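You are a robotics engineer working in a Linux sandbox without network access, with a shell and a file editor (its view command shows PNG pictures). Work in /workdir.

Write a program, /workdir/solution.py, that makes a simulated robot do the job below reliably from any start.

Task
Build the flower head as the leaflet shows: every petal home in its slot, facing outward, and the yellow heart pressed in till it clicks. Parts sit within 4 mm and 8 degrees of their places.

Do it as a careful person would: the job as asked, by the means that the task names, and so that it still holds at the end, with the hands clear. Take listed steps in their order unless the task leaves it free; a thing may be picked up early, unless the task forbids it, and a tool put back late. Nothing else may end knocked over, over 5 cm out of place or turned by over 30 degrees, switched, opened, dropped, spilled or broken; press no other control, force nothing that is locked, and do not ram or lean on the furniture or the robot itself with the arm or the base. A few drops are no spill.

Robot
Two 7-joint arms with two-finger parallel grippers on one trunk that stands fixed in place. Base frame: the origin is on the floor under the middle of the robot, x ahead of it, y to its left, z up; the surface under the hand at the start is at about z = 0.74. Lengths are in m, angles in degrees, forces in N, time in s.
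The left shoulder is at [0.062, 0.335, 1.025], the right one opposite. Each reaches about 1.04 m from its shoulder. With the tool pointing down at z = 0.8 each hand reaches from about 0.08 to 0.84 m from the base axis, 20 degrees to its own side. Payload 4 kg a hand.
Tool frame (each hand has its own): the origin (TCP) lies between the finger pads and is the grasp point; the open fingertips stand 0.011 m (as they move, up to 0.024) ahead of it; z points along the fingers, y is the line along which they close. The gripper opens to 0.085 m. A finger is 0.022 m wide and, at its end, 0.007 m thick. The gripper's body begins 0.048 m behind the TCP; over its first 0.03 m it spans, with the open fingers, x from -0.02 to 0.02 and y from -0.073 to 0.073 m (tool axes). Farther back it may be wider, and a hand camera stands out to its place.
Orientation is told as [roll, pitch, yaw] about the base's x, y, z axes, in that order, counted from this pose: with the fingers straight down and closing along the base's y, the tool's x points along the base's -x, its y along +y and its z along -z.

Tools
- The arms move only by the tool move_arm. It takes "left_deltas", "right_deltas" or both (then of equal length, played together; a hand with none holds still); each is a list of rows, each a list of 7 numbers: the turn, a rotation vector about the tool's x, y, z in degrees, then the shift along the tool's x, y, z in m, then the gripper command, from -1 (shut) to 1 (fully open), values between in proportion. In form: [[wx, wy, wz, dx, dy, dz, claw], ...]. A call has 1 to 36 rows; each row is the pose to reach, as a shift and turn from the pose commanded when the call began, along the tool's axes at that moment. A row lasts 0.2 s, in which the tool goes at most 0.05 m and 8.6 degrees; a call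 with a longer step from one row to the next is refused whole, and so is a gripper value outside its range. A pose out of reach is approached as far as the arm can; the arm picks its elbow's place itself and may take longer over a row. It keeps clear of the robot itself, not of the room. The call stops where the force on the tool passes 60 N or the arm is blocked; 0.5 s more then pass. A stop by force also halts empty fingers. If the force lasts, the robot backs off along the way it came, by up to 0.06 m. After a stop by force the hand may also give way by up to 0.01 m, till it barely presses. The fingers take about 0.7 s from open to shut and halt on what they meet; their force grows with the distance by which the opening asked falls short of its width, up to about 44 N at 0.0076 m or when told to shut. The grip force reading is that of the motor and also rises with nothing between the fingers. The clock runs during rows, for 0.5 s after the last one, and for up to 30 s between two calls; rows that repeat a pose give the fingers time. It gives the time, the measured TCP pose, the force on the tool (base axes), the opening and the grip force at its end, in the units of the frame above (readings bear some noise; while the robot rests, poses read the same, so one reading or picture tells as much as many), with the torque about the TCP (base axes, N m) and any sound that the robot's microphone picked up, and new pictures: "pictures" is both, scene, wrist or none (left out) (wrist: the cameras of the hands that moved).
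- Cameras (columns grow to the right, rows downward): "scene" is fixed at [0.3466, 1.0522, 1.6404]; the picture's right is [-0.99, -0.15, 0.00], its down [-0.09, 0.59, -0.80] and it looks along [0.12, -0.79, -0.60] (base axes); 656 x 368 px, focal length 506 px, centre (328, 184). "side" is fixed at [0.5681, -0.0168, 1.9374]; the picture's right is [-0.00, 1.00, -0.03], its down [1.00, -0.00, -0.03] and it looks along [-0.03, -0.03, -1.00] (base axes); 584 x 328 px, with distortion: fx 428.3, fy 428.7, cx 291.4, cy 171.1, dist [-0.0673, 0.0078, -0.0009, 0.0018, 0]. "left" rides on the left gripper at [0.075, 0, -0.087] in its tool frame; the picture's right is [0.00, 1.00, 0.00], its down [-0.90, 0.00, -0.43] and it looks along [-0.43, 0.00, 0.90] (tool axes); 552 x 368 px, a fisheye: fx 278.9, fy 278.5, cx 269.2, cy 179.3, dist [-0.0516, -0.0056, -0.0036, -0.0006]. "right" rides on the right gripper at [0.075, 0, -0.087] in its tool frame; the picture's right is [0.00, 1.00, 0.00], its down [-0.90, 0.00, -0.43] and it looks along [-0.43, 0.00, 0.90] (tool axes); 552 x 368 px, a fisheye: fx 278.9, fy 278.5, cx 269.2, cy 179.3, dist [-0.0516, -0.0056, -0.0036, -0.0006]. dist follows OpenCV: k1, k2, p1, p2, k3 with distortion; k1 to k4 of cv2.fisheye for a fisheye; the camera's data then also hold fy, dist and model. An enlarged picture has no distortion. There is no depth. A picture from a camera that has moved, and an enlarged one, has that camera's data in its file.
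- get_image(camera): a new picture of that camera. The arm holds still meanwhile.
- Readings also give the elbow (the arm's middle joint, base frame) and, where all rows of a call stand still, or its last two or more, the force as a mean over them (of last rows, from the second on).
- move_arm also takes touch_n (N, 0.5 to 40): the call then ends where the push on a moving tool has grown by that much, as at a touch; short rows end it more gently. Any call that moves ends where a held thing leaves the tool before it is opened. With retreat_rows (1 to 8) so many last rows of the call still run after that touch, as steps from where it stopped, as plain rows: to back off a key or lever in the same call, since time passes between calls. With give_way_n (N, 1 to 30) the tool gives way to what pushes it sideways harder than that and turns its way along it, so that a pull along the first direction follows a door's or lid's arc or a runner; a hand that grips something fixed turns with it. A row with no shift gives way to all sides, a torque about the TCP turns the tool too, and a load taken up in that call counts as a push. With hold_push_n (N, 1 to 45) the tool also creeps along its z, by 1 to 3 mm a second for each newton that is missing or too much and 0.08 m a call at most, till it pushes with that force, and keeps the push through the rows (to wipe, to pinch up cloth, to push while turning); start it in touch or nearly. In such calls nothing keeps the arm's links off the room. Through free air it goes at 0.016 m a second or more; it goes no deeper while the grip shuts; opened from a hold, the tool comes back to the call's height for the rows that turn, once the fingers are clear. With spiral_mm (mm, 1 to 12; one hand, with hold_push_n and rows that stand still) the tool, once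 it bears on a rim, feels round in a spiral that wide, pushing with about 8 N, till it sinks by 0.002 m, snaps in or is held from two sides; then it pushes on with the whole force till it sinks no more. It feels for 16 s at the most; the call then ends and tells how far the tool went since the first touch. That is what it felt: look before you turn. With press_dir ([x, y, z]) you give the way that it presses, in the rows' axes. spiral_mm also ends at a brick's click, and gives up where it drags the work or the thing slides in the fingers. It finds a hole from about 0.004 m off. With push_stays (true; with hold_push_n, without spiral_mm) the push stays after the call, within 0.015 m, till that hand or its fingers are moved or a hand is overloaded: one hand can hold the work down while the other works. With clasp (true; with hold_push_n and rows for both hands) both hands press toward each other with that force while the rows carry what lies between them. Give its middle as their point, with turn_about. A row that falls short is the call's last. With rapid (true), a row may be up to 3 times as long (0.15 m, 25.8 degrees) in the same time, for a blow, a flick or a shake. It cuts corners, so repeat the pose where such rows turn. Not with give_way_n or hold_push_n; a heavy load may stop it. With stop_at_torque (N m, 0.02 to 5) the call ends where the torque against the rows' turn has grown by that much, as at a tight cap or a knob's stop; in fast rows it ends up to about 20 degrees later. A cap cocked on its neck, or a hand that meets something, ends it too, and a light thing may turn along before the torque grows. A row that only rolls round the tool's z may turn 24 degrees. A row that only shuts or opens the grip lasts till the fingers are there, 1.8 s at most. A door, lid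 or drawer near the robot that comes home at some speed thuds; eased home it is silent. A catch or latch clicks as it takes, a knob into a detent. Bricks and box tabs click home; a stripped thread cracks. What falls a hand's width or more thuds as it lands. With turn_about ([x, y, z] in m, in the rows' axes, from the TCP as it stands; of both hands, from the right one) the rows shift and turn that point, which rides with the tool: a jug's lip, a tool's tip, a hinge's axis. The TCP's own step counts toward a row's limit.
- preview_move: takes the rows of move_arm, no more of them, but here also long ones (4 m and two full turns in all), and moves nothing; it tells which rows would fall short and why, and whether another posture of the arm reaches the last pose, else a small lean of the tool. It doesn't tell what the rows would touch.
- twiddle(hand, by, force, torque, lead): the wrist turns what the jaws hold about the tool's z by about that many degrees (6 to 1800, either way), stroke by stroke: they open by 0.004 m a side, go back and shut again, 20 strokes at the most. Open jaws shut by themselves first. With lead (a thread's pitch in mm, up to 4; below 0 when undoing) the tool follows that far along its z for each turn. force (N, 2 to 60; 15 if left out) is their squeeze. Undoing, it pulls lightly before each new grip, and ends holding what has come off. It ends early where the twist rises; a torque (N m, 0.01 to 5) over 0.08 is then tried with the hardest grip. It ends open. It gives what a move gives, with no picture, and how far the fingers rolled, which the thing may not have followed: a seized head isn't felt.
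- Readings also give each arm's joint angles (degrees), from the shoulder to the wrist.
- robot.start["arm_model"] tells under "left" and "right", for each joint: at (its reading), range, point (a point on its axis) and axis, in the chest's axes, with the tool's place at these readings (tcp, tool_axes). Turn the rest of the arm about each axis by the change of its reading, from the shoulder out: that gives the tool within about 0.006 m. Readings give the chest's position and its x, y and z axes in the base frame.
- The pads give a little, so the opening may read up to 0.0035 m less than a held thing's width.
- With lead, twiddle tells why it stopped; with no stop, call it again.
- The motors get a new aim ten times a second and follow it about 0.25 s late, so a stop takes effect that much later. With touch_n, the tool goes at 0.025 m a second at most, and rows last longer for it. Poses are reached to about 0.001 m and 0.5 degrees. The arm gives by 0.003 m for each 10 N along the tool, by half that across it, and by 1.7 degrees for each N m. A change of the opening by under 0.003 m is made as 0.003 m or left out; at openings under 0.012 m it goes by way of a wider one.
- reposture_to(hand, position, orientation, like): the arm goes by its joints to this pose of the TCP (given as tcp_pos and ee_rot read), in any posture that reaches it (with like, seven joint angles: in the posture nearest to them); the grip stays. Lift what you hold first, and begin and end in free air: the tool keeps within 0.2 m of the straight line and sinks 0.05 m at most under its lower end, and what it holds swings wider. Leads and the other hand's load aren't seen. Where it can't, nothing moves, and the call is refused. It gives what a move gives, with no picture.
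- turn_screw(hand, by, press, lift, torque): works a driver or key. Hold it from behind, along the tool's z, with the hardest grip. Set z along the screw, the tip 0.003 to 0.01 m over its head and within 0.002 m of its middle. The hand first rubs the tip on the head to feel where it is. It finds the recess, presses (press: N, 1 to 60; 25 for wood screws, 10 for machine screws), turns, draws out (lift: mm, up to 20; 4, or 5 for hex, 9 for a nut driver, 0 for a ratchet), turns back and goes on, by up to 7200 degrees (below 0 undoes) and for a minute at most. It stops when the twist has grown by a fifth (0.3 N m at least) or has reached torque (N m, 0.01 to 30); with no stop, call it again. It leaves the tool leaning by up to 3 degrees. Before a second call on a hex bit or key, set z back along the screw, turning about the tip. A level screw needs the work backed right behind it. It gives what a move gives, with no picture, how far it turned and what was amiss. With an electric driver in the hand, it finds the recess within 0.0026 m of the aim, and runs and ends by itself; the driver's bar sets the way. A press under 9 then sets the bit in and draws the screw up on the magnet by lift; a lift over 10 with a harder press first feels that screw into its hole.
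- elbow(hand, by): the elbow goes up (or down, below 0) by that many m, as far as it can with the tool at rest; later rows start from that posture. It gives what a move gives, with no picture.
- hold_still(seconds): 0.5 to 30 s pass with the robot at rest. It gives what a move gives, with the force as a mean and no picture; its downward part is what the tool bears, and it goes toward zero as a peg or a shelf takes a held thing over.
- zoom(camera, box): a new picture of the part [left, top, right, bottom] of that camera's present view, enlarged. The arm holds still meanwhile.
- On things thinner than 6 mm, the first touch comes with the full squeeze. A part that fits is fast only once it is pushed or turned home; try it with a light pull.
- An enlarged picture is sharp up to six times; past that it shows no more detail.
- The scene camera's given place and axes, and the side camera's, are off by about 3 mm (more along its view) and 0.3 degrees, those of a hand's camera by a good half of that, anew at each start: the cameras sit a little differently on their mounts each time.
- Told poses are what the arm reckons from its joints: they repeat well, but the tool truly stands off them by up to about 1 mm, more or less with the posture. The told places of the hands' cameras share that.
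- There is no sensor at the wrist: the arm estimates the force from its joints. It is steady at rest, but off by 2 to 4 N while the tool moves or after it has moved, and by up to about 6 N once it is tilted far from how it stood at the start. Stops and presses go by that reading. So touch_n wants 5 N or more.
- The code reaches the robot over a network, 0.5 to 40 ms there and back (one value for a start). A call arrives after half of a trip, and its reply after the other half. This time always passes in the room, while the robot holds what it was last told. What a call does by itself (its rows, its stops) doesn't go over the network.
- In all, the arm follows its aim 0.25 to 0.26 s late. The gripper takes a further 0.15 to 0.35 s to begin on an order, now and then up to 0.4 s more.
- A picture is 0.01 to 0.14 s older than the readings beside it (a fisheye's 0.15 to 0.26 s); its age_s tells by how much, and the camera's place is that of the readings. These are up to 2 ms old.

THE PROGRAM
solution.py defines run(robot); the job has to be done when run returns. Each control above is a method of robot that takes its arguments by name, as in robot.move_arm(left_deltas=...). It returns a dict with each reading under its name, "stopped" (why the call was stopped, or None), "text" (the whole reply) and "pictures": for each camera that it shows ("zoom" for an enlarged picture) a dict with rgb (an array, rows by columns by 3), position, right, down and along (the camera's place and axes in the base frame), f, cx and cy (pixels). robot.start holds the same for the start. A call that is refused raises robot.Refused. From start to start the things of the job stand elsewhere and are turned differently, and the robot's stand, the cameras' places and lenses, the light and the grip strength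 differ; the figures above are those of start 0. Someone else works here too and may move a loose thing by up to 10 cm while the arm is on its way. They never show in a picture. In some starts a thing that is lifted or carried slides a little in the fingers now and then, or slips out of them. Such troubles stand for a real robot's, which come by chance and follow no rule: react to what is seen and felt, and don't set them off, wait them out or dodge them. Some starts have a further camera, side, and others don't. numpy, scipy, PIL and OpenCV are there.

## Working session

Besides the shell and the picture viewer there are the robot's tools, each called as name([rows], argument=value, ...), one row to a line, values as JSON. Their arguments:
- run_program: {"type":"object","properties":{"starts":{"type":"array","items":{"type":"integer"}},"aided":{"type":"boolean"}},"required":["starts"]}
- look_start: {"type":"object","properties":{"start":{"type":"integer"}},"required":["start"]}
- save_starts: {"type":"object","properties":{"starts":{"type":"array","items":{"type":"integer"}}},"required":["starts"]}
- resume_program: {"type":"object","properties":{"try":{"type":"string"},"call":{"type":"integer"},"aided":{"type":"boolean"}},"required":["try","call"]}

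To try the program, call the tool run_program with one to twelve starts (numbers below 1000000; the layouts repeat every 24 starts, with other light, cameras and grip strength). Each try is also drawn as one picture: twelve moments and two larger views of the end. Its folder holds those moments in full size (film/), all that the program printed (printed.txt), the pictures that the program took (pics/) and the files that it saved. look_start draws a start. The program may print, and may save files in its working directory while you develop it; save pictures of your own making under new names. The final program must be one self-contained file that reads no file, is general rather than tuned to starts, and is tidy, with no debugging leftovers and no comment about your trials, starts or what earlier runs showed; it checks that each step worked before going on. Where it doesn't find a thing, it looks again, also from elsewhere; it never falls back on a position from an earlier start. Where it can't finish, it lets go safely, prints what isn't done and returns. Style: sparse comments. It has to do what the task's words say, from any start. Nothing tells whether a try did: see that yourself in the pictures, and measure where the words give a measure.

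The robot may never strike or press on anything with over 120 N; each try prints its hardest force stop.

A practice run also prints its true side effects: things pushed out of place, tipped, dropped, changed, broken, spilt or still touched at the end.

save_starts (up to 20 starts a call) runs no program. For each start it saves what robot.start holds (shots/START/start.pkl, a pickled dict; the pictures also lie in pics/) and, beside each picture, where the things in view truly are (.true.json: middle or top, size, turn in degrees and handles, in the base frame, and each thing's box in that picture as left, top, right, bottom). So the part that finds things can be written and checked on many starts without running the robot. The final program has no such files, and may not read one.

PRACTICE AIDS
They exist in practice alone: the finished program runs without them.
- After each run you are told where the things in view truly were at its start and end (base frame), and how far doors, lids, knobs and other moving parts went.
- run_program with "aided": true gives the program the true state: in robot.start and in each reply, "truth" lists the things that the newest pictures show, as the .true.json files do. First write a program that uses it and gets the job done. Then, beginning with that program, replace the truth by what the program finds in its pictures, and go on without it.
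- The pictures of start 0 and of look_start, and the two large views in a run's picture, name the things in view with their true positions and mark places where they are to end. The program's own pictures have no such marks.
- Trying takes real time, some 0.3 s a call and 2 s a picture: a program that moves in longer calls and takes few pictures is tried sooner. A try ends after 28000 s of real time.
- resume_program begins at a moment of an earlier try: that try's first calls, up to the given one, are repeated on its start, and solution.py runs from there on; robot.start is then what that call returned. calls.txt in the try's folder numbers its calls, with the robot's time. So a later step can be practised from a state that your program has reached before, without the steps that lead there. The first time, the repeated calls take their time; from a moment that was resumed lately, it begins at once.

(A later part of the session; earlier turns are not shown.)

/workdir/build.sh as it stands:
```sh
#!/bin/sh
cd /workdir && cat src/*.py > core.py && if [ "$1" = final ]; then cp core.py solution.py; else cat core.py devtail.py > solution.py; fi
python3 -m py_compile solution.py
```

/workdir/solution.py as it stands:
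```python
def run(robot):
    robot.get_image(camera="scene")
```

```bash
cd /workdir && cat src/f_rig.py src/e_plans.py
```

```text
# ---------------------------------------------------------------- moving and looking

TRAVEL_LEVELS = (0.93, 1.0, 1.06, 1.12)


class Setback(Exception):
    """A step didn't go as planned, so the table has to be looked at anew."""


class NoWay(Setback):
    """A hand can't get where it should; nothing on the table has changed."""


def upright(x, y, z, lean=0, bearing=0):
    """A tool pose with the camera on the far side and the fingers leaning forward."""
    return shift(x, y, z) @ turn("ZYZ", bearing, -lean, 180) @ DOWN


def at_least(tool, level):
    return raised(tool, max(0, level - tool[2, 3]))


def routes(arm, goal, then):
    """Lists of poses with postures: straight up, across by the joints, to above the goal."""
    home = np.array([0.4, 0.27 * arm.side, 0])
    for pull, level in product((0, 0.3, 1), TRAVEL_LEVELS):
        heights = (*np.arange(level, 0.88, -0.02), 0)
        ups = ((pose := at_least(arm.aim, z), arm.nearest(pose, arm.joints)) for z in heights)
        overs = ((pose := at_least(goal, z), arm.reach(pose, goal, *then)[1]) for z in heights)
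        route = [next((stop for stop in stops if stop[1] is not None), None)
                 for stops in (ups, overs)]
        route[0] = route[0] or (arm.aim, arm.joints)
        if route[1] is None:
            return
        for n, (pose, joints) in enumerate(route[:] if pull else (), 1):
            via = at_least(moved(pose, (home - pose[:3, 3]) * [pull, pull, 0]), level + 0.03)
            route.insert(n, (via, arm.nearest(via, joints)))
        yield [stop for stop in route if stop[1] is not None]


class Rig:
    """The robot's moves and pictures, with the state of its arms kept up to date."""

    def __init__(self, robot):
        self.robot, self.world = robot, World()
        self.arms = [Arm(name, robot.start) for name in ("left", "right")]
        self.clicked = False

    def partner(self, arm):
        return self.arms[arm is self.arms[0]]

    def read(self, arm, reply, aim):
        self.clicked |= any(sound in str(reply.get("heard")) for sound in ("snap", "click"))
        for each in self.arms:
            each.read(reply)
        arm.aim = arm.tool if reply["stopped"] else aim
        if arm.held and arm.opening == 0 and arm.width < 0.3 * arm.grip.width:
            arm.held = None
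            raise Setback("a part slipped out of the fingers")
        return reply["stopped"]

    def move(self, arm, *goals, step=0.04, rest=0, **options):
        """Goes straight from goal to goal; tells why it was stopped, if it was."""
        poses = []
        for start, goal in zip((arm.aim, *goals), goals):
            delta = difference(start, goal)
            count = int(max(norm(delta[:3]) / step, np.degrees(norm(delta[3:])) / 7) + 1)
            poses += [moved(start, *np.split(delta * (n + 1) / count, 2)) for n in range(count)]
        poses += poses[-1:] * rest
        for first in range(0, len(poses), 24):
            chunk = poses[first:first + 24]
            deltas = [difference(np.eye(4), inv(arm.aim) @ pose) for pose in chunk]
            rows = [[*np.degrees(d[3:]).tolist(), *d[:3].tolist(), 2 * arm.opening / OPEN - 1]
                    for d in deltas]
            reply = self.robot.move_arm(**{f"{arm.name}_deltas": rows}, **options)
            if self.read(arm, reply, chunk[-1]):
                return reply["stopped"]
        return None

    def glide(self, arm, *goals, **options):
        """A move through free air, which has to arrive."""
        stopped = self.move(arm, *goals, **options)
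        distance, angle = apart(arm.tool, goals[-1])
        if stopped or distance > 6 * MM or angle > 4:
            raise Setback(f"the {arm.name} hand didn't arrive: {stopped or 'out of reach'}")

    def fingers(self, arm, opening):
        """Opens or shuts the fingers, and waits till they are there or bear on something."""
        arm.opening = float(opening)
        for _ in range(3):
            self.move(arm, arm.aim)
            if abs(arm.width - opening) < 1.5 * MM or (arm.width > opening and arm.squeeze > 10):
                return

    def trim(self, arm, goal):
        """A short move that also takes out what the arm has fallen short of its aim."""
        arm.aim = arm.tool
        self.glide(arm, goal, step=0.01)

    def view(self, arm, picture):
        partner = self.partner(arm)
        links = partner.forward(partner.joints)[1][:-len(HAND_BALLS), :3]
        return View(picture, arm.mount, [(a.tool, round(a.width, 3)) for a in self.arms], links)

    def look(self, arm, points=None):
        """A picture from that hand's camera, enlarged round the points if any are given."""
        if points is None:
            picture = self.robot.get_image(camera=arm.name)["pictures"][arm.name]
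        else:
            axes = dict(zip(("right", "down", "along", "position"), (arm.tool @ CAMERA)[:3].T))
            lens = View({**arm.lens, **axes}, arm.mount)
            pixels, limits = lens.project(points), np.array(lens.size[::-1])
            size = np.clip(np.ptp(pixels, axis=0).max() + 24, 92, limits.min())
            corner = np.clip((pixels.min(0) + pixels.max(0) - size) / 2, 0, limits - size)
            box = np.r_[corner, corner + size].tolist()
            picture = self.robot.zoom(camera=arm.name, box=box)["pictures"]["zoom"]
        return self.view(arm, picture)

    def obstacles(self):
        clouds = [self.world.fixed_cloud(), *(thing.cloud for thing in self.world.things)]
        return cKDTree(thin(np.concatenate(clouds), 0.008))

    def travel(self, arm, goal, *then, patient=True, opening=None):
        """Brings the tool to the goal in a posture that also suits the poses after it."""
        partner, obstacles = self.partner(arm), self.obstacles()
        for attempt in range(1 + patient):
            if attempt:
                self.park(partner)
            avoid = partner.body(partner.joints)
            for route in routes(arm, goal, then):
                postures = np.array([joints for _, joints in route])
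                ahead = [arm.nearest(pose, postures[-1]) for pose in (goal, *then)]
                postures = np.r_[postures, ahead[:1]]
                way = np.array([arm.body(q) for a, b in zip(postures, postures[1:])
                                for q in np.linspace(a, b, int(np.abs(b - a).max() / 4) + 2)])
                room = obstacles.query(way[..., :3])[0] - way[..., 3]
                needed = np.clip(room[[0, -1 if then else 0]].min(0) - 0.003, -0.01, 0.012)
                if ball_gap(np.concatenate([*way, *map(arm.body, ahead)]), avoid) < 0.025:
                    if patient and not attempt:
                        break
                elif (room > needed).all() and self.follow(arm, route):
                    if opening and not arm.held and opening != arm.opening:
                        self.fingers(arm, opening)
                    return self.glide(arm, goal, rest=1)
        raise NoWay(f"no way for the {arm.name} hand")

    def follow(self, arm, route):
        if apart(route[0][0], arm.aim)[0] > 5 * MM:
            self.glide(arm, route[0][0])
        return all(self.swing(arm, pose, joints) for pose, joints in route[1:])

    def swing(self, arm, pose, joints, splits=3):
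        """Goes to that posture by the joints, in shorter legs where the way bends or is refused."""
        postures = np.linspace(arm.joints, joints, 5)
        way = np.array([arm.forward(posture)[0] for posture in postures])
        bend = way[:, :3, 3] - np.linspace(way[0, :3, 3], way[-1, :3, 3], 5)
        if not splits or (norm(bend, axis=1).max() < 0.15 and bend[:, 2].min() > -0.04):
            angles = Rotation.from_matrix((pose @ DOWN)[:3, :3]).as_euler("xyz", degrees=True)
            with suppress(self.robot.Refused):
                reply = self.robot.reposture_to(hand=arm.name, position=pose[:3, 3].tolist(),
                                                orientation=angles.tolist(), like=joints.tolist())
                if self.read(arm, reply, pose):
                    raise Setback(f"the {arm.name} hand was stopped: {reply['stopped']}")
                return True
        return (splits > 0 and self.swing(arm, way[2], postures[2], splits - 1)
                and self.swing(arm, pose, joints, splits - 1))

    def park(self, arm):
        place = upright(0.25, 0.56 * arm.side, 1.08, 0, 40 * arm.side)
        if apart(arm.aim, place)[0] > 0.01:
            self.travel(arm, place, patient=False)


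# ---------------------------------------------------------------- planning

HOVER, LOOK_BACK, CARRY_Z = 0.08, 0.055, 0.885
EASY_COST, GOOD_COST = 4, 7
APPROACH = [np.array([0, 0, -back]) for back in (0, 0.008, 0.018, 0.03, 0.045)]
HOLDS = {  # width, its slack, half sizes of the face, depth of the grip (all mm), cost
    "block": (12.8, 3, (2, 9), 0, 0), "head": (42, 4, (0, 10), 6, 0),
    "tang": (5.5, 2.5, (4, 8), 0, 3), "blade": (3.5, 2.7, (6, 8), 6, 4), "tip": (0,)}
SKEWS = (((0, 0),), ((4, 0), (-4, 0), (8, 0), (-8, 0)),  # roll and twist of the tool, in tiers
         ((15, 0), (-15, 0), (28, 0), (-28, 0), (0, 20), (0, -20)))
RELEASES = ((0, 0), (-15, 0), (-30, 0), (20, 0), (-45, 0), (40, 0), (60, 0),  # pitch and roll
            (15, 45), (15, -45), (25, 80), (25, -80))


@dataclass(eq=False)
class Grip:
    """A direction from which to take a part, with the shifts of the tool that suit it."""
    hold: str
    lean: float
    skew: float
    taken: np.ndarray  # the tool in the part's frame before the fingers shut
    settled: np.ndarray  # and once they have squared the part up
    offsets: np.ndarray
    costs: np.ndarray

    @property
    def width(self):
        return HOLDS[self.hold][0] * MM

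    @property
    def release(self):
        return round(self.width + {"block": 0.0042, "blade": 0.02}.get(self.hold, 0.007), 4)

    def fixed(self, settled):
        return replace(self, settled=settled, offsets=np.zeros((1, 3)), costs=np.zeros(1))


@cache
def hold_frame(kind, hold):
    """The middle between the faces that the pads take; y runs across them."""
    if hold == "blade":
        inner, tip = table_of(BLADE_RIBS[kind])[-2:]
        x, _, z = tip - inner
        return shift(*tip) @ turn("YZ", np.degrees(np.arctan2(x, z)), 90) @ shift(z=-0.012)
    height, quarter = {"block": (10, 0), "head": (32, 0), "tang": (-6, 90)}[hold]
    return shift(z=height * MM) @ turn("z", quarter)


def grip_frame(kind, hold, lean, spin, flip, roll, twist):
    return (hold_frame(kind, hold) @ turn("ZY", spin, -lean) @ DOWN @ turn("XZ", roll, twist + flip)
            @ shift(z=HOLDS[hold][3] * MM - FINGERTIP))


@cache
def make_grip(kind, hold, lean, spin, flip, roll, twist):
    width, _, (half_x, half_z), _, cost = HOLDS[hold]
    taken = grip_frame(kind, hold, lean, spin, flip, roll, twist)
    settled = grip_frame(kind, hold, lean, spin, flip, 0, 0)
    offsets = grid(np.arange(-9, 9.1, 1.5), [0], np.arange(-3, 7.6, 1.5)).reshape(-1, 3) * MM
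    face = grid(np.linspace(-half_x, half_x, 3), [0], np.linspace(-half_z, half_z, 10))
    face = apply(hold_frame(kind, hold), face.reshape(-1, 3) * MM)
    cloud = SHAPES[kind].cloud if kind == HEART else np.r_[SHAPES[kind].cloud, SHAPES[kind].neck]
    x, y = cloud[:, 0] / MM, np.abs(cloud[:, 1]) / MM
    untouched = cloud[{"block": (x > 3.2) & (y > 5.5), "head": y < 0, "tang": x > 3.2,
                       "blade": norm(cloud - face.mean(0), axis=1) > 0.022}[hold]]
    local = apply(inv(settled), face) - offsets[:, None]
    inside = np.minimum(0.011 - np.abs(local[..., 0]), FINGERTIP - local[..., 2])
    cover = np.clip(inside / (2.5 * MM), 0, 1).mean(1)
    room = np.minimum(gaps(settled, width * MM, untouched, offsets),
                      swept_gaps(taken, (width + 12) * MM, untouched, offsets, APPROACH))
    skew = abs(roll) + abs(twist)
    wanted = 0.5 if kind == SMALL else 0.62  # the inner ring has no room for a deep grip
    costs = (cost + skew / 6 + 0.5 * tightness(room, 0) + 6 * np.maximum(0, wanted - cover)
             + np.abs(offsets[:, 0]) * 20 * (1 + 5 * (hold in ("head", "blade"))))
    good = np.isfinite(costs) & (cover > (0.9 if hold == "blade" else 0.28))
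    return Grip(hold, lean, skew, taken, settled, offsets[good], costs[good])


def grips_for(part, direct, skews):
    """The grips open to a part as it lies; direct ones also let it be seated at once."""
    erect = part.kind == HEART and abs(part.pose[2, 2]) > 0.9
    holds = ["head" if part.kind == HEART else "block"]
    if not (direct or part.sunk or part.kind == HEART):
        holds += ["tang"] + ["blade"] * (skews is SKEWS[0])
    leans = range(-10, 51, 10) if direct else range(-180, 180, 15)
    spins = range(0, 360, 30) if erect else [0]
    flips = [0] if direct or erect else [0, 180]
    for *key, skew in product(holds, leans, spins, flips, skews):
        if tilt(part.pose @ grip_frame(part.kind, *key, *skew)) < 66:
            grip = make_grip(part.kind, *key, *skew)
            if len(grip.offsets):
                yield grip


@dataclass
class Taking:
    arm: Arm
    part: Thing
    grip: Grip
    opening: float
    costs: np.ndarray  # for each of the grip's offsets
    way_in: list  # shifts along the base's axes, from the hover down to the place to look from
    way_out: list
    direct: bool = True
    push: np.ndarray = None  # the fingers' way, where they only push the part

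    @property
    def cost(self):
        return self.costs.min()

    @property
    def offset(self):
        return shift(*self.grip.offsets[self.costs.argmin()])

    @property
    def tool(self):
        return self.part.pose @ self.grip.taken @ self.offset


def area(pose):
    return "area", *np.round(pose[:2, 3] / 0.06)


def waypoints(corners):
    """Points along a way with these corners."""
    return np.linspace(corners[:-1], corners[1:], 8).reshape(-1, 3)


def contacts(tree, points):
    """The share of the points that touch the tree's."""
    return np.isfinite(tree.query(points, distance_upper_bound=0.0025)[0]).mean(-1)


def cheapest(*takings):
    return min((t for t in takings if t and t.cost < np.inf), key=lambda t: t.cost, default=None)


class Planner:
    """Chooses hand, grip and destination in a given world."""

    def __init__(self, world, arms, failures=(), bold=False):
        self.world, self.arms, self.failures, self.bold = world, arms, failures, bold
        self.fixed = world.fixed_cloud()
        self.flower = np.concatenate([t.cloud for t in (world.hub, *world.seated.values())])
        self.spots = {}

    def cloud(self, without):
        loose = [] if self.bold else [t.cloud for t in self.world.loose if t is not without]
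        return np.concatenate([self.fixed, self.flower, *loose])

    def later(self, part):
        """The planner for the time when only one seat is left for that part."""
        world = copy(self.world)
        world.loose = [t for t in world.loose if t.kind > part.kind]
        world.seated = {(kind, index): world.seated_part(kind, index)
                        for kind in range(part.kind + 1) for index in range(RINGS[kind][0])}
        del world.seated[part.kind, (self.world.free_seats(part.kind) or [0])[0]]
        return Planner(world, self.arms)

    def takings(self, part, grips):
        cloud = self.cloud(part)
        cloud = cloud[norm(cloud - part.middle, axis=1) < 0.55]
        neighbours = [t.cloud for t in self.world.loose
                      if t is not part and norm(t.middle - part.middle) < 0.2]
        trees = cKDTree(self.flower), cKDTree(np.concatenate([np.zeros((1, 3)), *neighbours]))
        body = (part.cloud[part.shape.cloud[:, 2] > 0] if part.sunk else part.cloud)[::2]
        for grip in grips:
            tool = part.pose @ grip.taken
            back, free = -tool[:3, 2], UP * (0.022 if part.sunk else 0.008)
            for detour in (0, 0.06, 0.12):
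                corner = back * max(LOOK_BACK, detour)
                way_in = [corner + UP * max(0, CARRY_Z - tool[2, 3] - corner[2]), corner,
                          back * LOOK_BACK]
                corner = free + back * detour
                way_out = [free, corner, corner + UP * max(0.02, CARRY_Z - tool[2, 3] - corner[2])]
                costs = {arm: arm.reach(moved(tool, way_in[0]), tool, moved(tool, way_out[2]),
                                        care=PLANNING)[0] for arm in self.arms}
                if min(costs.values()) == np.inf:
                    break
                inward, outward = waypoints(way_in), waypoints(way_out)
                if (gaps(tool, 0.06, cloud, inward @ tool[:3, :3]).min() < 0.006
                        or gaps(tool, grip.width, cloud, outward @ tool[:3, :3]).min() < 0.002):
                    continue
                caught, covered = (contacts(tree, body + outward[:, None]).max() for tree in trees)
                if caught <= 1.5 * contacts(trees[0], body):
                    opening, fit_costs = self.opening(grip, tool, cloud)
                    for arm, cost in costs.items():
                        cost += 2.5 * (covered > 0) + self.setbacks(arm, part, grip)
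                        total = fit_costs + cost
                        if total.min() < np.inf:
                            yield Taking(arm, part, grip, opening, total, way_in, way_out)
                    break

    def setbacks(self, arm, part, grip):
        return sum(1 + (failed.arm is arm) + (failed.grip is grip)
                   for failed in self.failures if failed.grip.hold == grip.hold
                   and norm(failed.part.middle - part.middle) < 0.03)

    def opening(self, grip, tool, cloud):
        """The opening with which to come in, and the cost for each of the grip's offsets."""
        shut = np.minimum(floor_gaps(self.world, tool, grip.width, grip.offsets),
                          gaps(tool, grip.width, cloud, grip.offsets))
        choices = []
        askew = grip.skew > 10 or grip.hold == "blade"
        for spare, cost in [(0.024, 0)] if askew else ((0.016, 0), (0.008, 0.7)):
            width = grip.width + spare
            room = np.minimum.reduce([shut, swept_gaps(tool, width, cloud, grip.offsets, APPROACH),
                                      floor_gaps(self.world, tool, width, grip.offsets)])
            choices.append((width, tightness(room) + grip.costs + cost + (tilt(tool) / 55) ** 2))
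        return min(choices, key=lambda choice: choice[1].min())

    def placing_costs(self, arm, grip, pose, cloud):
        """The cost of lowering the part to that pose, letting go and backing off."""
        tool = pose @ grip.settled
        cost, _ = arm.reach(raised(tool, HOVER), tool, raised(backed(tool, 0.03), 0.06),
                            care=RUNNING if arm.held else PLANNING)
        if cost == np.inf or tilt(tool) > (75 if arm.held else 66):
            return np.full(len(grip.offsets), np.inf)
        rises = np.outer((0.012, 0.03, 0.055, HOVER), tool[2, :3])
        room = np.minimum.reduce([
            swept_gaps(tool, grip.width, cloud, grip.offsets, rises),
            swept_gaps(tool, grip.release, cloud, grip.offsets, APPROACH[:4]),
            floor_gaps(self.world, tool, grip.release, grip.offsets)])
        return cost + tightness(room, -MM if arm.held else MM) + (tilt(tool) / 35) ** 2

    def best_seat(self, arm, part, grip, costs):
        """Costs over the offsets, and the index and spin, of the seat that suits the grip best."""
        cloud, best = self.cloud(part), (np.full(len(costs), np.inf), None, None)
        cloud = cloud[(norm(cloud - self.world.hub.middle, axis=1) < 0.5) & (cloud[:, 2] > 0.8)]
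        spins = range(0, 360, 24) if part.kind == HEART else [0]
        options = []
        for index, spin in product(self.world.free_seats(part.kind), spins):
            pose = self.world.seat_pose(part.kind, index) @ turn("z", spin)
            tried = self.world.attempts[part.kind, index] / 2
            options.append((arm.reach(pose @ grip.settled)[0] + tried, tried, index, spin, pose))
        for cost, tried, index, spin, pose in sorted(options, key=lambda option: option[0])[:4]:
            if cost < np.inf:
                total = costs + tried + self.placing_costs(arm, grip, pose, cloud)
                if total.min() < best[0].min():
                    best = total, index, spin
        return best

    def direct_plan(self, part, tiers=2):
        def bound(taking):
            return taking.cost + (taking.grip.lean / 35) ** 2

        best = None
        for skews in SKEWS[:tiers]:
            for taking in sorted(self.takings(part, grips_for(part, True, skews)), key=bound):
                if best and bound(taking) > best.cost - 0.2:
                    break
                taking.costs = self.best_seat(taking.arm, part, taking.grip, taking.costs)[0]
                best = cheapest(best, taking)
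            if best and best.cost < EASY_COST:
                break
        return best

    def free_spots(self, part):
        """Places on the board where the part can lie, best those from which it can be seated."""
        if part in self.spots:
            return self.spots[part]
        world, shape = self.world, part.shape
        rest = shift(z=BOARD_Z) @ resting(part.kind, turn("y", LYING_PITCH[part.kind]))
        body = thin(apply(rest, shape.cloud) * [1, 1, 0], 0.008)
        handle = apply(rest, [[0, 0, 0.03 if part.kind == HEART else 0.008]]) * [1, 1, 0]
        others = [t.cloud for t in world.loose if t is not part]
        flat = cKDTree(thin(np.concatenate([self.fixed, *others]) * [1, 1, 0], 3 * MM))
        places = apply(world.board, grid(*(np.arange(0.03 - half, half - 0.02, 0.015)
                                           for half in BOARD_HALF), [0]).reshape(-1, 3))[:, :2]
        places = places[norm(places - world.hub.pose[:2, 3], axis=1) > 0.165]
        options = np.c_[np.repeat(places, 12, 0), np.tile(np.arange(12) * 30, len(places))]
        room = flat.query(placed(options, handle))[0][:, 0] - 0.014
        options, room = options[room > 0.006], room[room > 0.006]
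        room = np.minimum(room, flat.query(placed(options, body))[0].min(1))
        wrists = placed(options, np.array([[0.16, 0, 0]]))[:, 0]
        spans = np.min([norm((wrists - arm.shoulder)[:, :2], axis=1) for arm in self.arms], 0)
        from_hub = norm(placed(options, handle)[:, 0, :2] - world.hub.pose[:2, 3], axis=1)
        merit = (np.minimum(room, 0.016) * 120 - np.abs(spans - 0.42) * 5
                 - np.maximum(0, 0.2 - from_hub) * 30 + 3 * np.minimum(0, room - 0.003) / MM)
        later, found = self.later(part), []
        for _ in range(30):
            if sum(cost < 10 for cost, _ in found) >= 7 or not len(merit) or merit.max() < -8:
                break
            x, y, bearing = options[merit.argmax()]
            pose = shift(x, y) @ turn("z", bearing) @ rest
            plan = later.direct_plan(Thing(part.kind, pose), 1)
            found.append(((plan.cost if plan else 12) - merit.max() + 2, pose))
            merit[(norm(options[:, :2] - [x, y], axis=1) < 0.06)
                  & (np.cos(np.radians(options[:, 2] - bearing)) > 0.6)] = -np.inf
        self.spots[part] = sorted(found, key=lambda spot: spot[0])[:12]
        return self.spots[part]

    def best_spot(self, arm, part, grip, costs):
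        """Costs over the offsets, the pose to let go in and the pose in which it will lie."""
        cloud, best = self.cloud(part), (np.full(len(costs), np.inf), None, None)
        for (pitch, roll), (spot_cost, rest) in product(RELEASES, self.free_spots(part)):
            extra = spot_cost + abs(pitch) / 15 + abs(roll) / 20 + self.world.attempts[area(rest)]
            if costs.min() + extra >= best[0].min() or LYING_PITCH[part.kind] + pitch < 10:
                continue
            pivot = shift(*(part.shape.middle if pitch > 0 else (0, 0, -0.015)))
            pose = rest @ pivot @ turn("YZ", pitch, roll) @ inv(pivot)
            drop = BOARD_Z + MM - apply(pose, part.shape.cloud)[:, 2].min()
            floor = floor_gaps(self.world, pose @ grip.settled, grip.release, grip.offsets)
            pose = raised(pose, np.clip(4 * MM - floor[costs.argmin()], drop, drop + 0.015))
            total = costs + extra + self.placing_costs(arm, grip, pose, cloud)
            if total.min() < best[0].min():
                best = total, pose, rest
        return best

    def staging_plan(self, part):
        best = None
        for skews in SKEWS[:3 - part.sunk]:
            takings = sorted(self.takings(part, grips_for(part, False, skews)),
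                             key=lambda taking: taking.cost)
            for n, taking in enumerate(takings[:60]):
                if best and (n > 3 and best.cost < 10 or taking.cost > best.cost - 2):
                    break
                taking.costs = self.best_spot(taking.arm, part, taking.grip, taking.costs)[0]
                taking.direct = False
                best = cheapest(best, taking)
            if best and best.cost < 2 * GOOD_COST:
                break
        return best

    def shifts(self, part, cloud):
        """Shifts that are open to a lying part, each with a cost that is low if it can be taken."""
        world, body, ways = self.world, thin(part.cloud, 4 * MM), []
        trees = cKDTree(cloud), cKDTree(self.flower)
        handy = world.hub.middle[:2] + [[0, 0.27], [0, -0.27]]
        for way in np.r_[circle(0.02, 0, 12), circle(0.05, 0, 12)]:
            swept = body + np.linspace(0, way, 8)[:, None]
            rubs, pushes = (contacts(tree, swept) for tree in trees)
            off_board = world.off_board(swept).max(1)
            if pushes.max() <= pushes[0] and off_board[-1] < max(off_board[0], 0) + 0.005:
                distance = norm((part.middle + way)[:2] - handy, axis=1).min()
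                ways.append((200 * rubs[1:].mean() + 100 * distance, way))
        alone = Planner(world, self.arms, bold=True)
        for cost, way in sorted(ways, key=lambda entry: entry[0])[:10]:
            there = replace(part, pose=moved(part.pose, way))
            taking = cheapest(*alone.takings(there, grips_for(there, False, SKEWS[0])))
            yield cost + (taking.cost if taking else 20), way

    def stances(self, part, way):
        """Places for the shut fingertips behind the part, as grips."""
        outward, bearing = (np.degrees(np.arctan2(y, x))
                            for x, y, _ in (part.middle - self.world.hub.middle, way))
        for share, lean, spin in product((0.6, 0, 1), (0, 25, 50), (0, 180)):
            spot = apply(part.pose, share * part.shape.middle)
            tool = (shift(*spot) @ turn("ZYZ", outward, lean, bearing - outward + spin) @ DOWN
                    @ shift(z=-FINGERTIP))
            backs = np.outer(np.arange(-0.02, 0.09, 0.002), -unit(way)) @ tool[:3, :3]
            tool = raised(tool, 3 * MM - floor_gaps(self.world, tool, 0, backs).min())
            clear = swept_gaps(tool, 0, part.cloud, backs[10:], APPROACH) > 4 * MM
            if clear.any() and not clear[0]:
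                taken = inv(part.pose) @ tool @ shift(*backs[10 + clear.argmax()])
                costs = np.array([abs(share - 0.6) * 8])
                yield Grip("tip", 0, 0, taken, taken, np.zeros((1, 3)), costs)

    def pushing_plan(self, part):
        """Pushes a part that no grip suits to a better place."""
        if part.sunk or self.world.attempts["pushes"] > 8:
            return None
        cloud, plans = self.cloud(part), []
        for cost, way in self.shifts(part, cloud):
            push = way + 0.006 * unit(way)
            for taking in self.takings(part, self.stances(part, way)):
                tool = taking.tool
                if (gaps(tool, 0, cloud, np.linspace(0, push, 8) @ tool[:3, :3]).min() > 2 * MM
                        and taking.arm.reach(tool, raised(moved(tool, push), 0.03))[0] < np.inf):
                    plans.append(replace(taking, costs=taking.costs + cost, push=push))
        return cheapest(*plans)

    def clearing_plan(self):
        """Moves a later part away from where the flower's spread would shut it in."""
        for part in self.world.loose:
            reach = norm(part.cloud[:, :2] - self.world.hub.pose[:2, 3], axis=1).min()
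            if part.kind > LARGE and not part.cleared and reach < 0.19:
                plan = self.later(part).direct_plan(part)
                part.cleared = bool(plan) and plan.cost < GOOD_COST
                plan = not part.cleared and (self.staging_plan(part) or self.pushing_plan(part))
                if plan:
                    return plan
        return None

    def next_plan(self, kind):
        if kind == LARGE and (plan := self.clearing_plan()):
            return plan
        parts = sorted((t for t in self.world.loose if t.kind == kind), key=lambda t: t.sunk)
        best = None
        for part in parts:
            best = cheapest(best, self.direct_plan(part))
            if best and best.cost < EASY_COST:
                break
        if best and best.cost < GOOD_COST:
            return best
        return (cheapest(best, *map(self.staging_plan, parts))
                or cheapest(*map(self.pushing_plan, parts)))
```

```bash
cd /workdir && ./res.sh; cat res.sh; cat devtail.py; ./build.sh && awk 'length>100' src/*.py; tail -5 solution.py; cat brief.sh; cat ends.py
```

```text
#!/bin/sh
# res.sh run n | res.sh
cd /workdir
if [ -z "$1" ]; then sed -i "s/^RESUME = .*/RESUME = None/" devtail.py; else sed -i "s/^RESUME = .*/RESUME = ('$1', $2)/" devtail.py
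python3 -c "
from dev import *
L=load_log('runs/$1/log.pkl');print('call',$2-sum(isinstance(l[2],str) for l in L[:$2+1]))"; fi
./build.sh


# ======== development wrapper (not part of the final program)
import pickle, time, traceback, os, sys, types
RESUME = None


def _pack(reply):
    if not isinstance(reply, dict):
        return reply
    out = dict(reply)
    if out.get("pictures"):
        out["pictures"] = {k: {**p, "rgb": cv2.imencode(".png", p["rgb"])[1]} for k, p in out["pictures"].items()}
    return out


class _Recorder:
    def __init__(self, robot):
        self.robot, self.start, self.Refused = robot, robot.start, robot.Refused
        self.file = open("log.pkl", "wb")
        self.n = self.refused = 0
        pickle.dump(("start", {}, _pack(robot.start)), self.file)

    def __getattr__(self, name):
        def call(**kw):
            self.n += 1
            try:
                reply = getattr(self.robot, name)(**kw)
            except self.Refused as e:
                self.refused += 1
                pickle.dump((name, kw, str(e)), self.file); self.file.flush()
                raise
            pickle.dump((name, kw, _pack(reply)), self.file); self.file.flush()
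            return reply
        return call


_core = sys.modules["core"] = types.ModuleType("core")
for _c in (Thing, World, Arm, Grip, Taking):
    _c.__module__ = "core"
    setattr(_core, _c.__name__, _c)
_run, _step, _print = run, Job.step, print
_rec = []


def print(*args):
    _print(f"[{_rec[0].n}]", *args)


def _saving_step(self):
    try:
        return _saving_step2(self)
    except (Setback, Stuck, self.robot.Refused):
        raise
    except Exception:
        _print(traceback.format_exc())
        raise


def _saving_step2(self):
    lenses = [arm.lens for arm in self.arms]
    for arm in self.arms:
        arm.lens = {k: v for k, v in arm.lens.items() if k != "rgb"}
    state = {k: v for k, v in self.__dict__.items() if k != "robot"}
    with open("states.pkl", "ab") as f:
        pickle.dump((self.robot.n, pickle.dumps(state)), f)
    for arm, lens in zip(self.arms, lenses):
        arm.lens = lens
    return _step(self)


Job.step = _saving_step


def _delta(a, b):
    return (difference(np.eye(4), inv(a) @ b) * np.repeat([1000, 57.3], 3)).round(1)


def _wrap(name, before=None, after=None, cls=Job):
    plain = getattr(cls, name)

    def wrapped(self, *args, **kw):
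        note = before and before(self, *args)
        result = plain(self, *args, **kw)
        if after:
            after(self, result, note, *args)
        return result
    setattr(cls, name, wrapped)


_fits = []
_fit, _fit_part = fit, World.fit_part


def fit(*args, **kw):
    _fits[:] = _fits[-3:] + [_fit(*args, **kw)]
    return _fits[-1]


_wrap("fit_part", None, lambda s, r, n, thing, *a: setattr(World, "last", (round(r, 2), thing.pose)), World)
_wrap("survey", None, lambda s, *a: print("found", dict(Counter(t.kind for t in s.world.loose)), [(t.kind, (t.pose[:3, 3] * 1000).round().tolist(), Rotation.from_matrix(t.pose[:3, :3]).as_euler("ZXY", degrees=True).round().tolist()) for t in s.world.loose if not t.sunk]))
_wrap("approach", lambda s, p: print("PICK", p.arm.name, NAMES[p.part.kind], p.part.sunk, p.grip.hold, p.grip.lean, p.grip.skew, round(tilt(p.tool)), p.offset[:3, 3] / MM, round(p.cost, 1), p.direct))
_wrap("find_hub_again", lambda s, *a: print("hub again"))
_wrap("inspect", lambda s, arm, *a: arm.grip.settled, lambda s, r, was, arm, *a: print("hover", r, round(_fits[-1].support, 2), _fits[-1].count, _delta(inv(was), inv(arm.grip.settled))))
_wrap("look_down", None, lambda s, r, *a: r or print("look_down FAILED"))
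_wrap("insert", None, lambda s, r, n, arm, *a: print("in" if r else "NOT IN", difference(s.seat_tool(arm, *a), arm.tool)[:3] / MM))
_wrap("press", None, lambda s, r, n, arm, force: force > PRESS_N and print("press", force, s.clicked))
_wrap("press_from_above", lambda *a: print("FROM ABOVE"))
_wrap("is_home", None, lambda s, r, n, slot, views: (not r or World.last[0] < 0.6 - 0.15 * (slot[0] == HEART) or apart(s.world.seated[slot].pose, World.last[1])[0] > 2 * MM) and print("   home?", r, slot, len(views), World.last[0], _delta(s.world.seated[slot].pose, World.last[1])))
_wrap("lay_down", None, lambda s, *a: print("laid"))


def run(robot):
    np.set_printoptions(precision=1, suppress=True, linewidth=170)
    rec = _Recorder(robot)
    _rec[:] = [rec]
    if os.environ.get("X") or RESUME:
        def init(self, robot):
            with open(f"/workdir/runs/{RESUME[0]}/states.pkl", "rb") as f:
                while (entry := pickle.load(f))[0] != RESUME[1]:
                    pass
            self.__dict__.update(pickle.loads(entry[1]), robot=robot)
            for arm in self.arms:
                arm.lens["rgb"] = np.zeros((368, 552, 3), np.uint8)
        Job.__init__ = init
    try:
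        _run(rec)
    except Exception:
        _print(traceback.format_exc())
    _print("cpu", round(time.process_time()), "calls", rec.n, "refused", rec.refused)
_wrap("follow_up", lambda s, u: print("unexplained", [(p * 1000).round() for p, k in u][:5], "missing", s.world.missing()))
_wrap("look_for", None, lambda s, r, n, arm, guess, kinds: guess.pose[2, 2] == 1 and print("look_for", guess.middle * 1000, r and (r.kind, r.middle * 1000)))
    except Exception:
        _print(traceback.format_exc())
    _print("cpu", round(time.process_time()), "calls", rec.n, "refused", rec.refused)
_wrap("follow_up", lambda s, u: print("unexplained", [(p * 1000).round() for p, k in u][:5], "missing", s.world.missing()))
_wrap("look_for", None, lambda s, r, n, arm, guess, kinds: guess.pose[2, 2] == 1 and print("look_for", guess.middle * 1000, r and (r.kind, r.middle * 1000)))
#!/bin/sh
for r in "$@"; do echo "== $r"; grep -v -E "hover True (0.9|1.0|0.8|0.7)|True block (-10|0) 0|\] in \[[ -]*[01]\.[0-9 ]* [ -]*[01]\.[0-9 ]* [ -]*0\.[0-9 ]*\]|False (block|head) (-10|0|10|20|30|40) [04] .* True|laid|press 17|press 25 True|False (block|head) [0-9]* [048] .* [0-9]\.[0-9] False" runs/$r/printed.txt | cut -c1-${W:-190}; done
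"""ends.py run... : the last two close-ups of each try"""
from dev import *
ims=[]
for run in sys.argv[1:]:
    P=sorted(glob.glob(f'runs/{run}/pics/*zoom*.png'),key=lambda p:int(''.join(c for c in os.path.basename(p).split('_')[0] if c.isdigit())))
    for p in P[-3::2]:
        im=cv2.resize(cv2.imread(p),(480,480),interpolation=cv2.INTER_AREA);cv2.putText(im,run,(4,20),0,.7,(255,255,255),2);ims.append(im)
mont(ims,4,'v/a.png',1)
```

run_program(starts=[48,51,53,54,55,57,58,59])

```text
start 48: the program ran to its end; ended at 1524 s after 702 calls; force stops 0; side effects: none; picture: runs/034_start48/film.png
truly, at the start (base frame, m): flower hub middle [0.575, -0.05, 0.792], turned -90.0 degrees; large flower petal middle [0.441, 0.33, 0.774], turned -90.0 degrees; large flower petal middle [0.554, 0.33, 0.774], turned -90.0 degrees; large flower petal middle [0.723, 0.351, 0.749], turned -87.0 degrees; large flower petal middle [0.441, 0.236, 0.774], turned -90.0 degrees; large flower petal middle [0.554, 0.236, 0.774], turned -90.0 degrees; large flower petal middle [0.667, 0.236, 0.774], turned -90.0 degrees; large flower petal middle [0.668, 0.142, 0.774], turned -90.0 degrees; medium flower petal middle [0.58, -0.261, 0.783], turned -90.0 degrees; medium flower petal middle [0.58, -0.35, 0.783], turned -90.0 degrees; medium flower petal middle [0.58, -0.439, 0.783], turned -90.0 degrees; medium flower petal middle [0.68, -0.261, 0.783], turned -90.0 degrees; medium flower petal middle [0.68, -0.35, 0.783], turned -90.0 degrees; medium flower petal middle [0.68, -0.439, 0.783], turned -90.0 degrees; small flower petal middle [0.404, -0.045, 0.749], turned -163.0 degrees; small flower petal middle [0.493, -0.343, 0.79], turned -90.0 degrees
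truly, at the end (base frame, m): flower hub middle [0.573, -0.044, 0.792], turned -91.0 degrees; large flower petal middle [0.476, -0.043, 0.833], turned 179.0 degrees; large flower petal middle [0.661, -0.003, 0.833], turned 25.0 degrees; large flower petal middle [0.513, 0.032, 0.833], turned 128.0 degrees; large flower petal middle [0.596, 0.05, 0.833], turned 76.0 degrees; large flower petal middle [0.511, -0.119, 0.833], turned -129.0 degrees; large flower petal middle [0.593, -0.139, 0.833], turned -78.0 degrees; large flower petal middle [0.66, -0.088, 0.833], turned -26.0 degrees; medium flower petal middle [0.509, -0.081, 0.849], turned -151.0 degrees; medium flower petal middle [0.572, -0.118, 0.849], turned -91.0 degrees; medium flower petal middle [0.636, -0.082, 0.849], turned -31.0 degrees; medium flower petal middle [0.51, -0.007, 0.849], turned 149.0 degrees; medium flower petal middle [0.574, 0.029, 0.849], turned 89.0 degrees; medium flower petal middle [0.637, -0.008, 0.849], turned 29.0 degrees; small flower petal middle [0.611, -0.018, 0.861], turned 35.0 degrees; small flower petal middle [0.558, -0.088, 0.861], turned -109.0 degrees
.2  2.2  0.   0.1 -0.1]
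[216] in [ 0.2 -0.4  0.3]
[220] PICK left large petal True block 10 0 8 [ 3.  0. -3.] 2.7 True
[237] hover True 0.94 110.0 [ 0.1  0.1  2.  -0.2  0.6  0.2]
[242] in [ 0.2  0.  -0. ]
[246] PICK left large petal True block 10 0 8 [ 3.  0. -3.] 2.9 True
[263] hover True 0.94 110.0 [ 0.2  0.2  1.8 -0.8  0.4  0.2]
[268] in [ 0.4 -0.5  0.3]
[283] PICK right medium petal True block -10 0 12 [7.5 0.  1.5] 2.1 True
[302] hover True 0.94 139.0 [ 0.1  0.   1.4 -0.6  0.1  0.6]
[307] in [0.5 0.8 0.3]
[311] PICK right medium petal True block -10 0 12 [7.5 0.  1.5] 2.1 True
[326] hover True 0.89 72.0 [ 0.2  0.1  1.  -1.4  0.3  0.2]
[331] in [-0.1  0.1  0.4]
[335] PICK right medium petal True block -10 0 12 [7.5 0.  1.5] 2.1 True
[352] hover True 0.79 76.0 [ 0.7  0.1  1.1 -0.4  1.5 -0.1]
[357] in [ 0.7 -0.3  0.5]
[361] PICK right medium petal True block -10 0 12 [7.5 0.  1.5] 2.1 True
[376] hover True 0.94 124.0 [ 0.2  0.   1.5 -0.4 -0.2 -0. ]
[381] in [0.4 0.4 0.2]
[385] PICK right medium petal True block -10 0 12 [7.5 0.  1.5] 2.1 True
[402] hover True 0.95 129.0 [-0.3 -0.1  0.5 -0.6  0.7  0.4]
[407] in [0.4 0.  0.1]
[411] PICK right medium petal True block 0 0 2 [7.5 0.  0. ] 3.0 True
[426] hover True 0.9 81.0 [ 0.4 -0.   1.  -0.3  0.4 -0.2]
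[431] in [ 0.5 -0.3  0.3]
[446] PICK left small petal False block 10 0 55 [6.  0.  1.5] 2.8 True
[466] hover True 1.0 37.0 [-0.6  0.1  0.6  0.1 -0.2  0. ]
[471] in [-0.4 -1.1  0.3]
[475] PICK right small petal True block 0 0 3 [7.5 0.  3. ] 0.7 True
[495] hover True 0.69 52.0 [-0.6  0.1  1.  -0.1 -1.2 -0.1]
[500] in [-0.   0.4  0. ]
[504] PICK right small petal False block 20 4 47 [6. 0. 0.] 5.4 True
[519] hover True 0.95 133.0 [ 0.8 -0.2  1.3  0.1 -0.1  0.7]
[524] in [-0.1  0.2 -0.2]
[528] PICK right small petal False block 75 0 7 [-9.   0.   4.5] 5.1 False
[558] laid
[558] PICK left small petal False block 0 0 62 [7.5 0.  3. ] 2.9 True
[581] hover True 0.93 123.0 [ 0.2 -0.2 -0.9  0.5  0.  -0.3]
[586] in [ 0.4  0.1 -0.1]
[590] PICK left small petal False block 90 20 37 [-9.  0.  3.] 11.8 False
[622] laid
[622] PICK left small petal False block 10 0 52 [7.5 0.  3. ] 3.6 True
[640] hover True 0.99 70.0 [-0.   0.   0.9 -0.2 -0.3 -0.1]
[645] in [-0.1 -0.2 -0.2]
[660] PICK right heart False head 20 0 61 [ 0.   0.  -1.5] 1.9 True
[679] hover True 0.95 177.0 [ 0.5 -0.9  0.1 -0.6 -0.6  3.5]
[684] press 17 False
[685] press 25 True
[685] in [ 0.6 -0.   0.1]
[700] The flower head is built.
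cpu 119 calls 702 refused 1

start 51: the program ran to its end; ended at 1639 s after 784 calls; force stops 0; side effects: none; picture: runs/034_start51/film.png
truly, at the start (base frame, m): flower hub middle [0.594, 0.0, 0.792], turned 134.0 degrees; large flower petal middle [0.502, 0.409, 0.744], turned 171.0 degrees; large flower petal middle [0.66, 0.331, 0.774], turned -90.0 degrees; large flower petal middle [0.769, 0.379, 0.754], turned -149.0 degrees; large flower petal middle [0.547, 0.237, 0.774], turned -90.0 degrees; large flower petal middle [0.66, 0.237, 0.774], turned -90.0 degrees; large flower petal middle [0.773, 0.237, 0.774], turned -90.0 degrees; large flower petal middle [0.773, 0.143, 0.774], turned -90.0 degrees; medium flower petal middle [0.685, -0.261, 0.783], turned -90.0 degrees; medium flower petal middle [0.685, -0.35, 0.783], turned -90.0 degrees; medium flower petal middle [0.584, -0.548, 0.742], turned -96.0 degrees; medium flower petal middle [0.785, -0.261, 0.783], turned -90.0 degrees; medium flower petal middle [0.785, -0.35, 0.783], turned -90.0 degrees; medium flower petal middle [0.785, -0.439, 0.783], turned -90.0 degrees; small flower petal middle [0.598, -0.263, 0.79], turned -90.0 degrees; small flower petal middle [0.723, -0.496, 0.747], turned -32.0 degrees
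truly, at the end (base frame, m): flower hub middle [0.592, -0.004, 0.792], turned 133.0 degrees; large flower petal middle [0.556, -0.094, 0.833], turned -111.0 degrees; large flower petal middle [0.663, 0.062, 0.833], turned 43.0 degrees; large flower petal middle [0.511, 0.05, 0.833], turned 146.0 degrees; large flower petal middle [0.584, 0.093, 0.833], turned 94.0 degrees; large flower petal middle [0.499, -0.033, 0.833], turned -163.0 degrees; large flower petal middle [0.64, -0.088, 0.833], turned -60.0 degrees; large flower petal middle [0.688, -0.018, 0.833], turned -8.0 degrees; medium flower petal middle [0.52, -0.021, 0.849], turned -167.0 degrees; medium flower petal middle [0.642, -0.058, 0.849], turned -47.0 degrees; medium flower petal middle [0.57, -0.074, 0.849], turned -107.0 degrees; medium flower petal middle [0.541, 0.05, 0.849], turned 133.0 degrees; medium flower petal middle [0.613, 0.066, 0.849], turned 73.0 degrees; medium flower petal middle [0.663, 0.013, 0.849], turned 13.0 degrees; small flower petal middle [0.632, -0.026, 0.861], turned -29.0 degrees; small flower petal middle [0.546, -0.01, 0.861], turned -173.0 degrees
 -0.1 -0.6  0.5  0.4  0.3]
[333] in [ 0.6  0.3 -0.7]
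[337] PICK right medium petal True block -10 0 12 [7.5 0.  1.5] 2.1 True
[352] hover True 0.95 99.0 [ 0.3  0.1  0.2  0.7  0.8 -0.6]
[357] in [ 0.1  0.7 -0.1]
[361] PICK right medium petal True block -10 0 12 [7.5 0.  1.5] 2.1 True
[376] hover True 0.81 67.0 [-0.1 -0.2 -1.6  0.2  2.4 -0.1]
[381] in [ 0.6 -0.1 -0.2]
[385] PICK right medium petal True block -10 8 14 [9. 0. 0.] 3.5 True
[402] hover True 0.91 137.0 [-0.7  0.2 -1.4  0.5  5.9 -0. ]
[407] in [ 0.7 -0.5 -0.1]
[411] PICK right medium petal True block 0 8 8 [7.5 0.  0. ] 3.7 True
[428] hover True 0.91 116.0 [-0.8 -0.1  0.4 -1.2 -0.6 -0.1]
[433] in [ 0.6 -0.  -0.7]
[437] PICK right medium petal True block 0 8 8 [7.5 0.  0. ] 4.4 True
[449] Setback: a part slipped out of the fingers.
[491] unexplained [] missing []
[491] found {2: 5, 3: 1, 1: 1} [(3, [577.0, 349.0, 764.0], [-122.0, 0.0, 80.0]), (2, [505.0, -157.0, 758.0], [-132.0, -0.0, 67.0]), (2, [478.0, -275.0, 755.0], [10.0, 1.0, 41.0]), (2, [695.0, -478.0, 758.0], [-31.0, -1.0, 68.0]), (1, [796.0, -281.0, 762.0], [-45.0, -44.0, 48.0]), (2, [545.0, -402.0, 760.0], [-120.0, 1.0, 62.0])]
[491] PICK right medium petal False block 105 28 48 [6.  0.  1.5] 24.0 False
[522] laid
[522] PICK right medium petal False block 0 8 47 [7.5 0.  0. ] 5.5 True
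[541] hover True 0.96 114.0 [-0.8 -0.   1.3 -0.7 -0.6 -0.5]
[546] in [0.2 0.4 0. ]
[561] PICK right small petal False block 10 0 31 [6.  0.  1.5] 2.2 True
[578] hover True 0.97 61.0 [ 3.   0.   0.4 -0.1 -0.1 -0.1]
[583] in [-0.1 -0.2 -0.4]
[587] PICK right small petal False block 0 0 62 [7.5 0.  3. ] 2.0 True
[605] hover True 0.95 127.0 [ 0.   0.2 -3.5 -0.1  1.3  0.5]
[610] in [ 1.   0.  -0.7]
[614] PICK right small petal True block 0 0 4 [7.5 0.  3. ] 1.5 True
[631] hover True 0.94 31.0 [-1.1 -0.  -0.1 -0.  -1.6  0. ]
[636] in [ 0.2  1.  -0.2]
[640] PICK left small petal False block 20 8 48 [6. 0. 0.] 5.9 True
[662] hover True 0.93 60.0 [ 1.7 -0.  -2.9 -0.   0.5  0.1]
[667] in [-0.  -0.1 -0.4]
[671] PICK right small petal False block 75 0 7 [0.  0.  1.5] 3.9 False
[699] laid
[699] PICK right small petal False block 0 0 62 [7.5 0.  3. ] 2.9 True
[721] hover True 0.89 92.0 [ 2.5 -0.   0.3 -0.5  0.1 -0.1]
[726] in [-0.2  0.2 -0. ]
[741] PICK left heart False head 20 0 60 [ 0.   0.  -1.5] 1.8 True
[762] hover True 0.99 174.0 [ 0.4 -0.8 -1.5 -1.2 -0.4 -6.4]
[767] press 17 True
[767] in [ 0.3 -0.1 -0.2]
[782] The flower head is built.
cpu 146 calls 784 refused 6

start 53: the program ran to its end; ended at 1482 s after 692 calls; force stops 0; side effects: none; picture: runs/034_start53/film.png
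truly, at the start (base frame, m): flower hub middle [0.482, 0.039, 0.792], turned -17.0 degrees; large flower petal middle [0.389, 0.379, 0.774], turned -91.0 degrees; large flower petal middle [0.502, 0.377, 0.774], turned -91.0 degrees; large flower petal middle [0.69, 0.406, 0.744], turned -61.0 degrees; large flower petal middle [0.387, 0.285, 0.774], turned -91.0 degrees; large flower petal middle [0.5, 0.283, 0.774], turned -91.0 degrees; large flower petal middle [0.613, 0.282, 0.774], turned -91.0 degrees; large flower petal middle [0.612, 0.188, 0.774], turned -91.0 degrees; medium flower petal middle [0.517, -0.214, 0.783], turned -91.0 degrees; medium flower petal middle [0.516, -0.303, 0.783], turned -91.0 degrees; medium flower petal middle [0.515, -0.392, 0.783], turned -91.0 degrees; medium flower petal middle [0.617, -0.216, 0.783], turned -91.0 degrees; medium flower petal middle [0.616, -0.305, 0.783], turned -91.0 degrees; medium flower petal middle [0.615, -0.394, 0.783], turned -91.0 degrees; small flower petal middle [0.347, -0.093, 0.749], turned -177.0 degrees; small flower petal middle [0.409, -0.485, 0.747], turned -95.0 degrees
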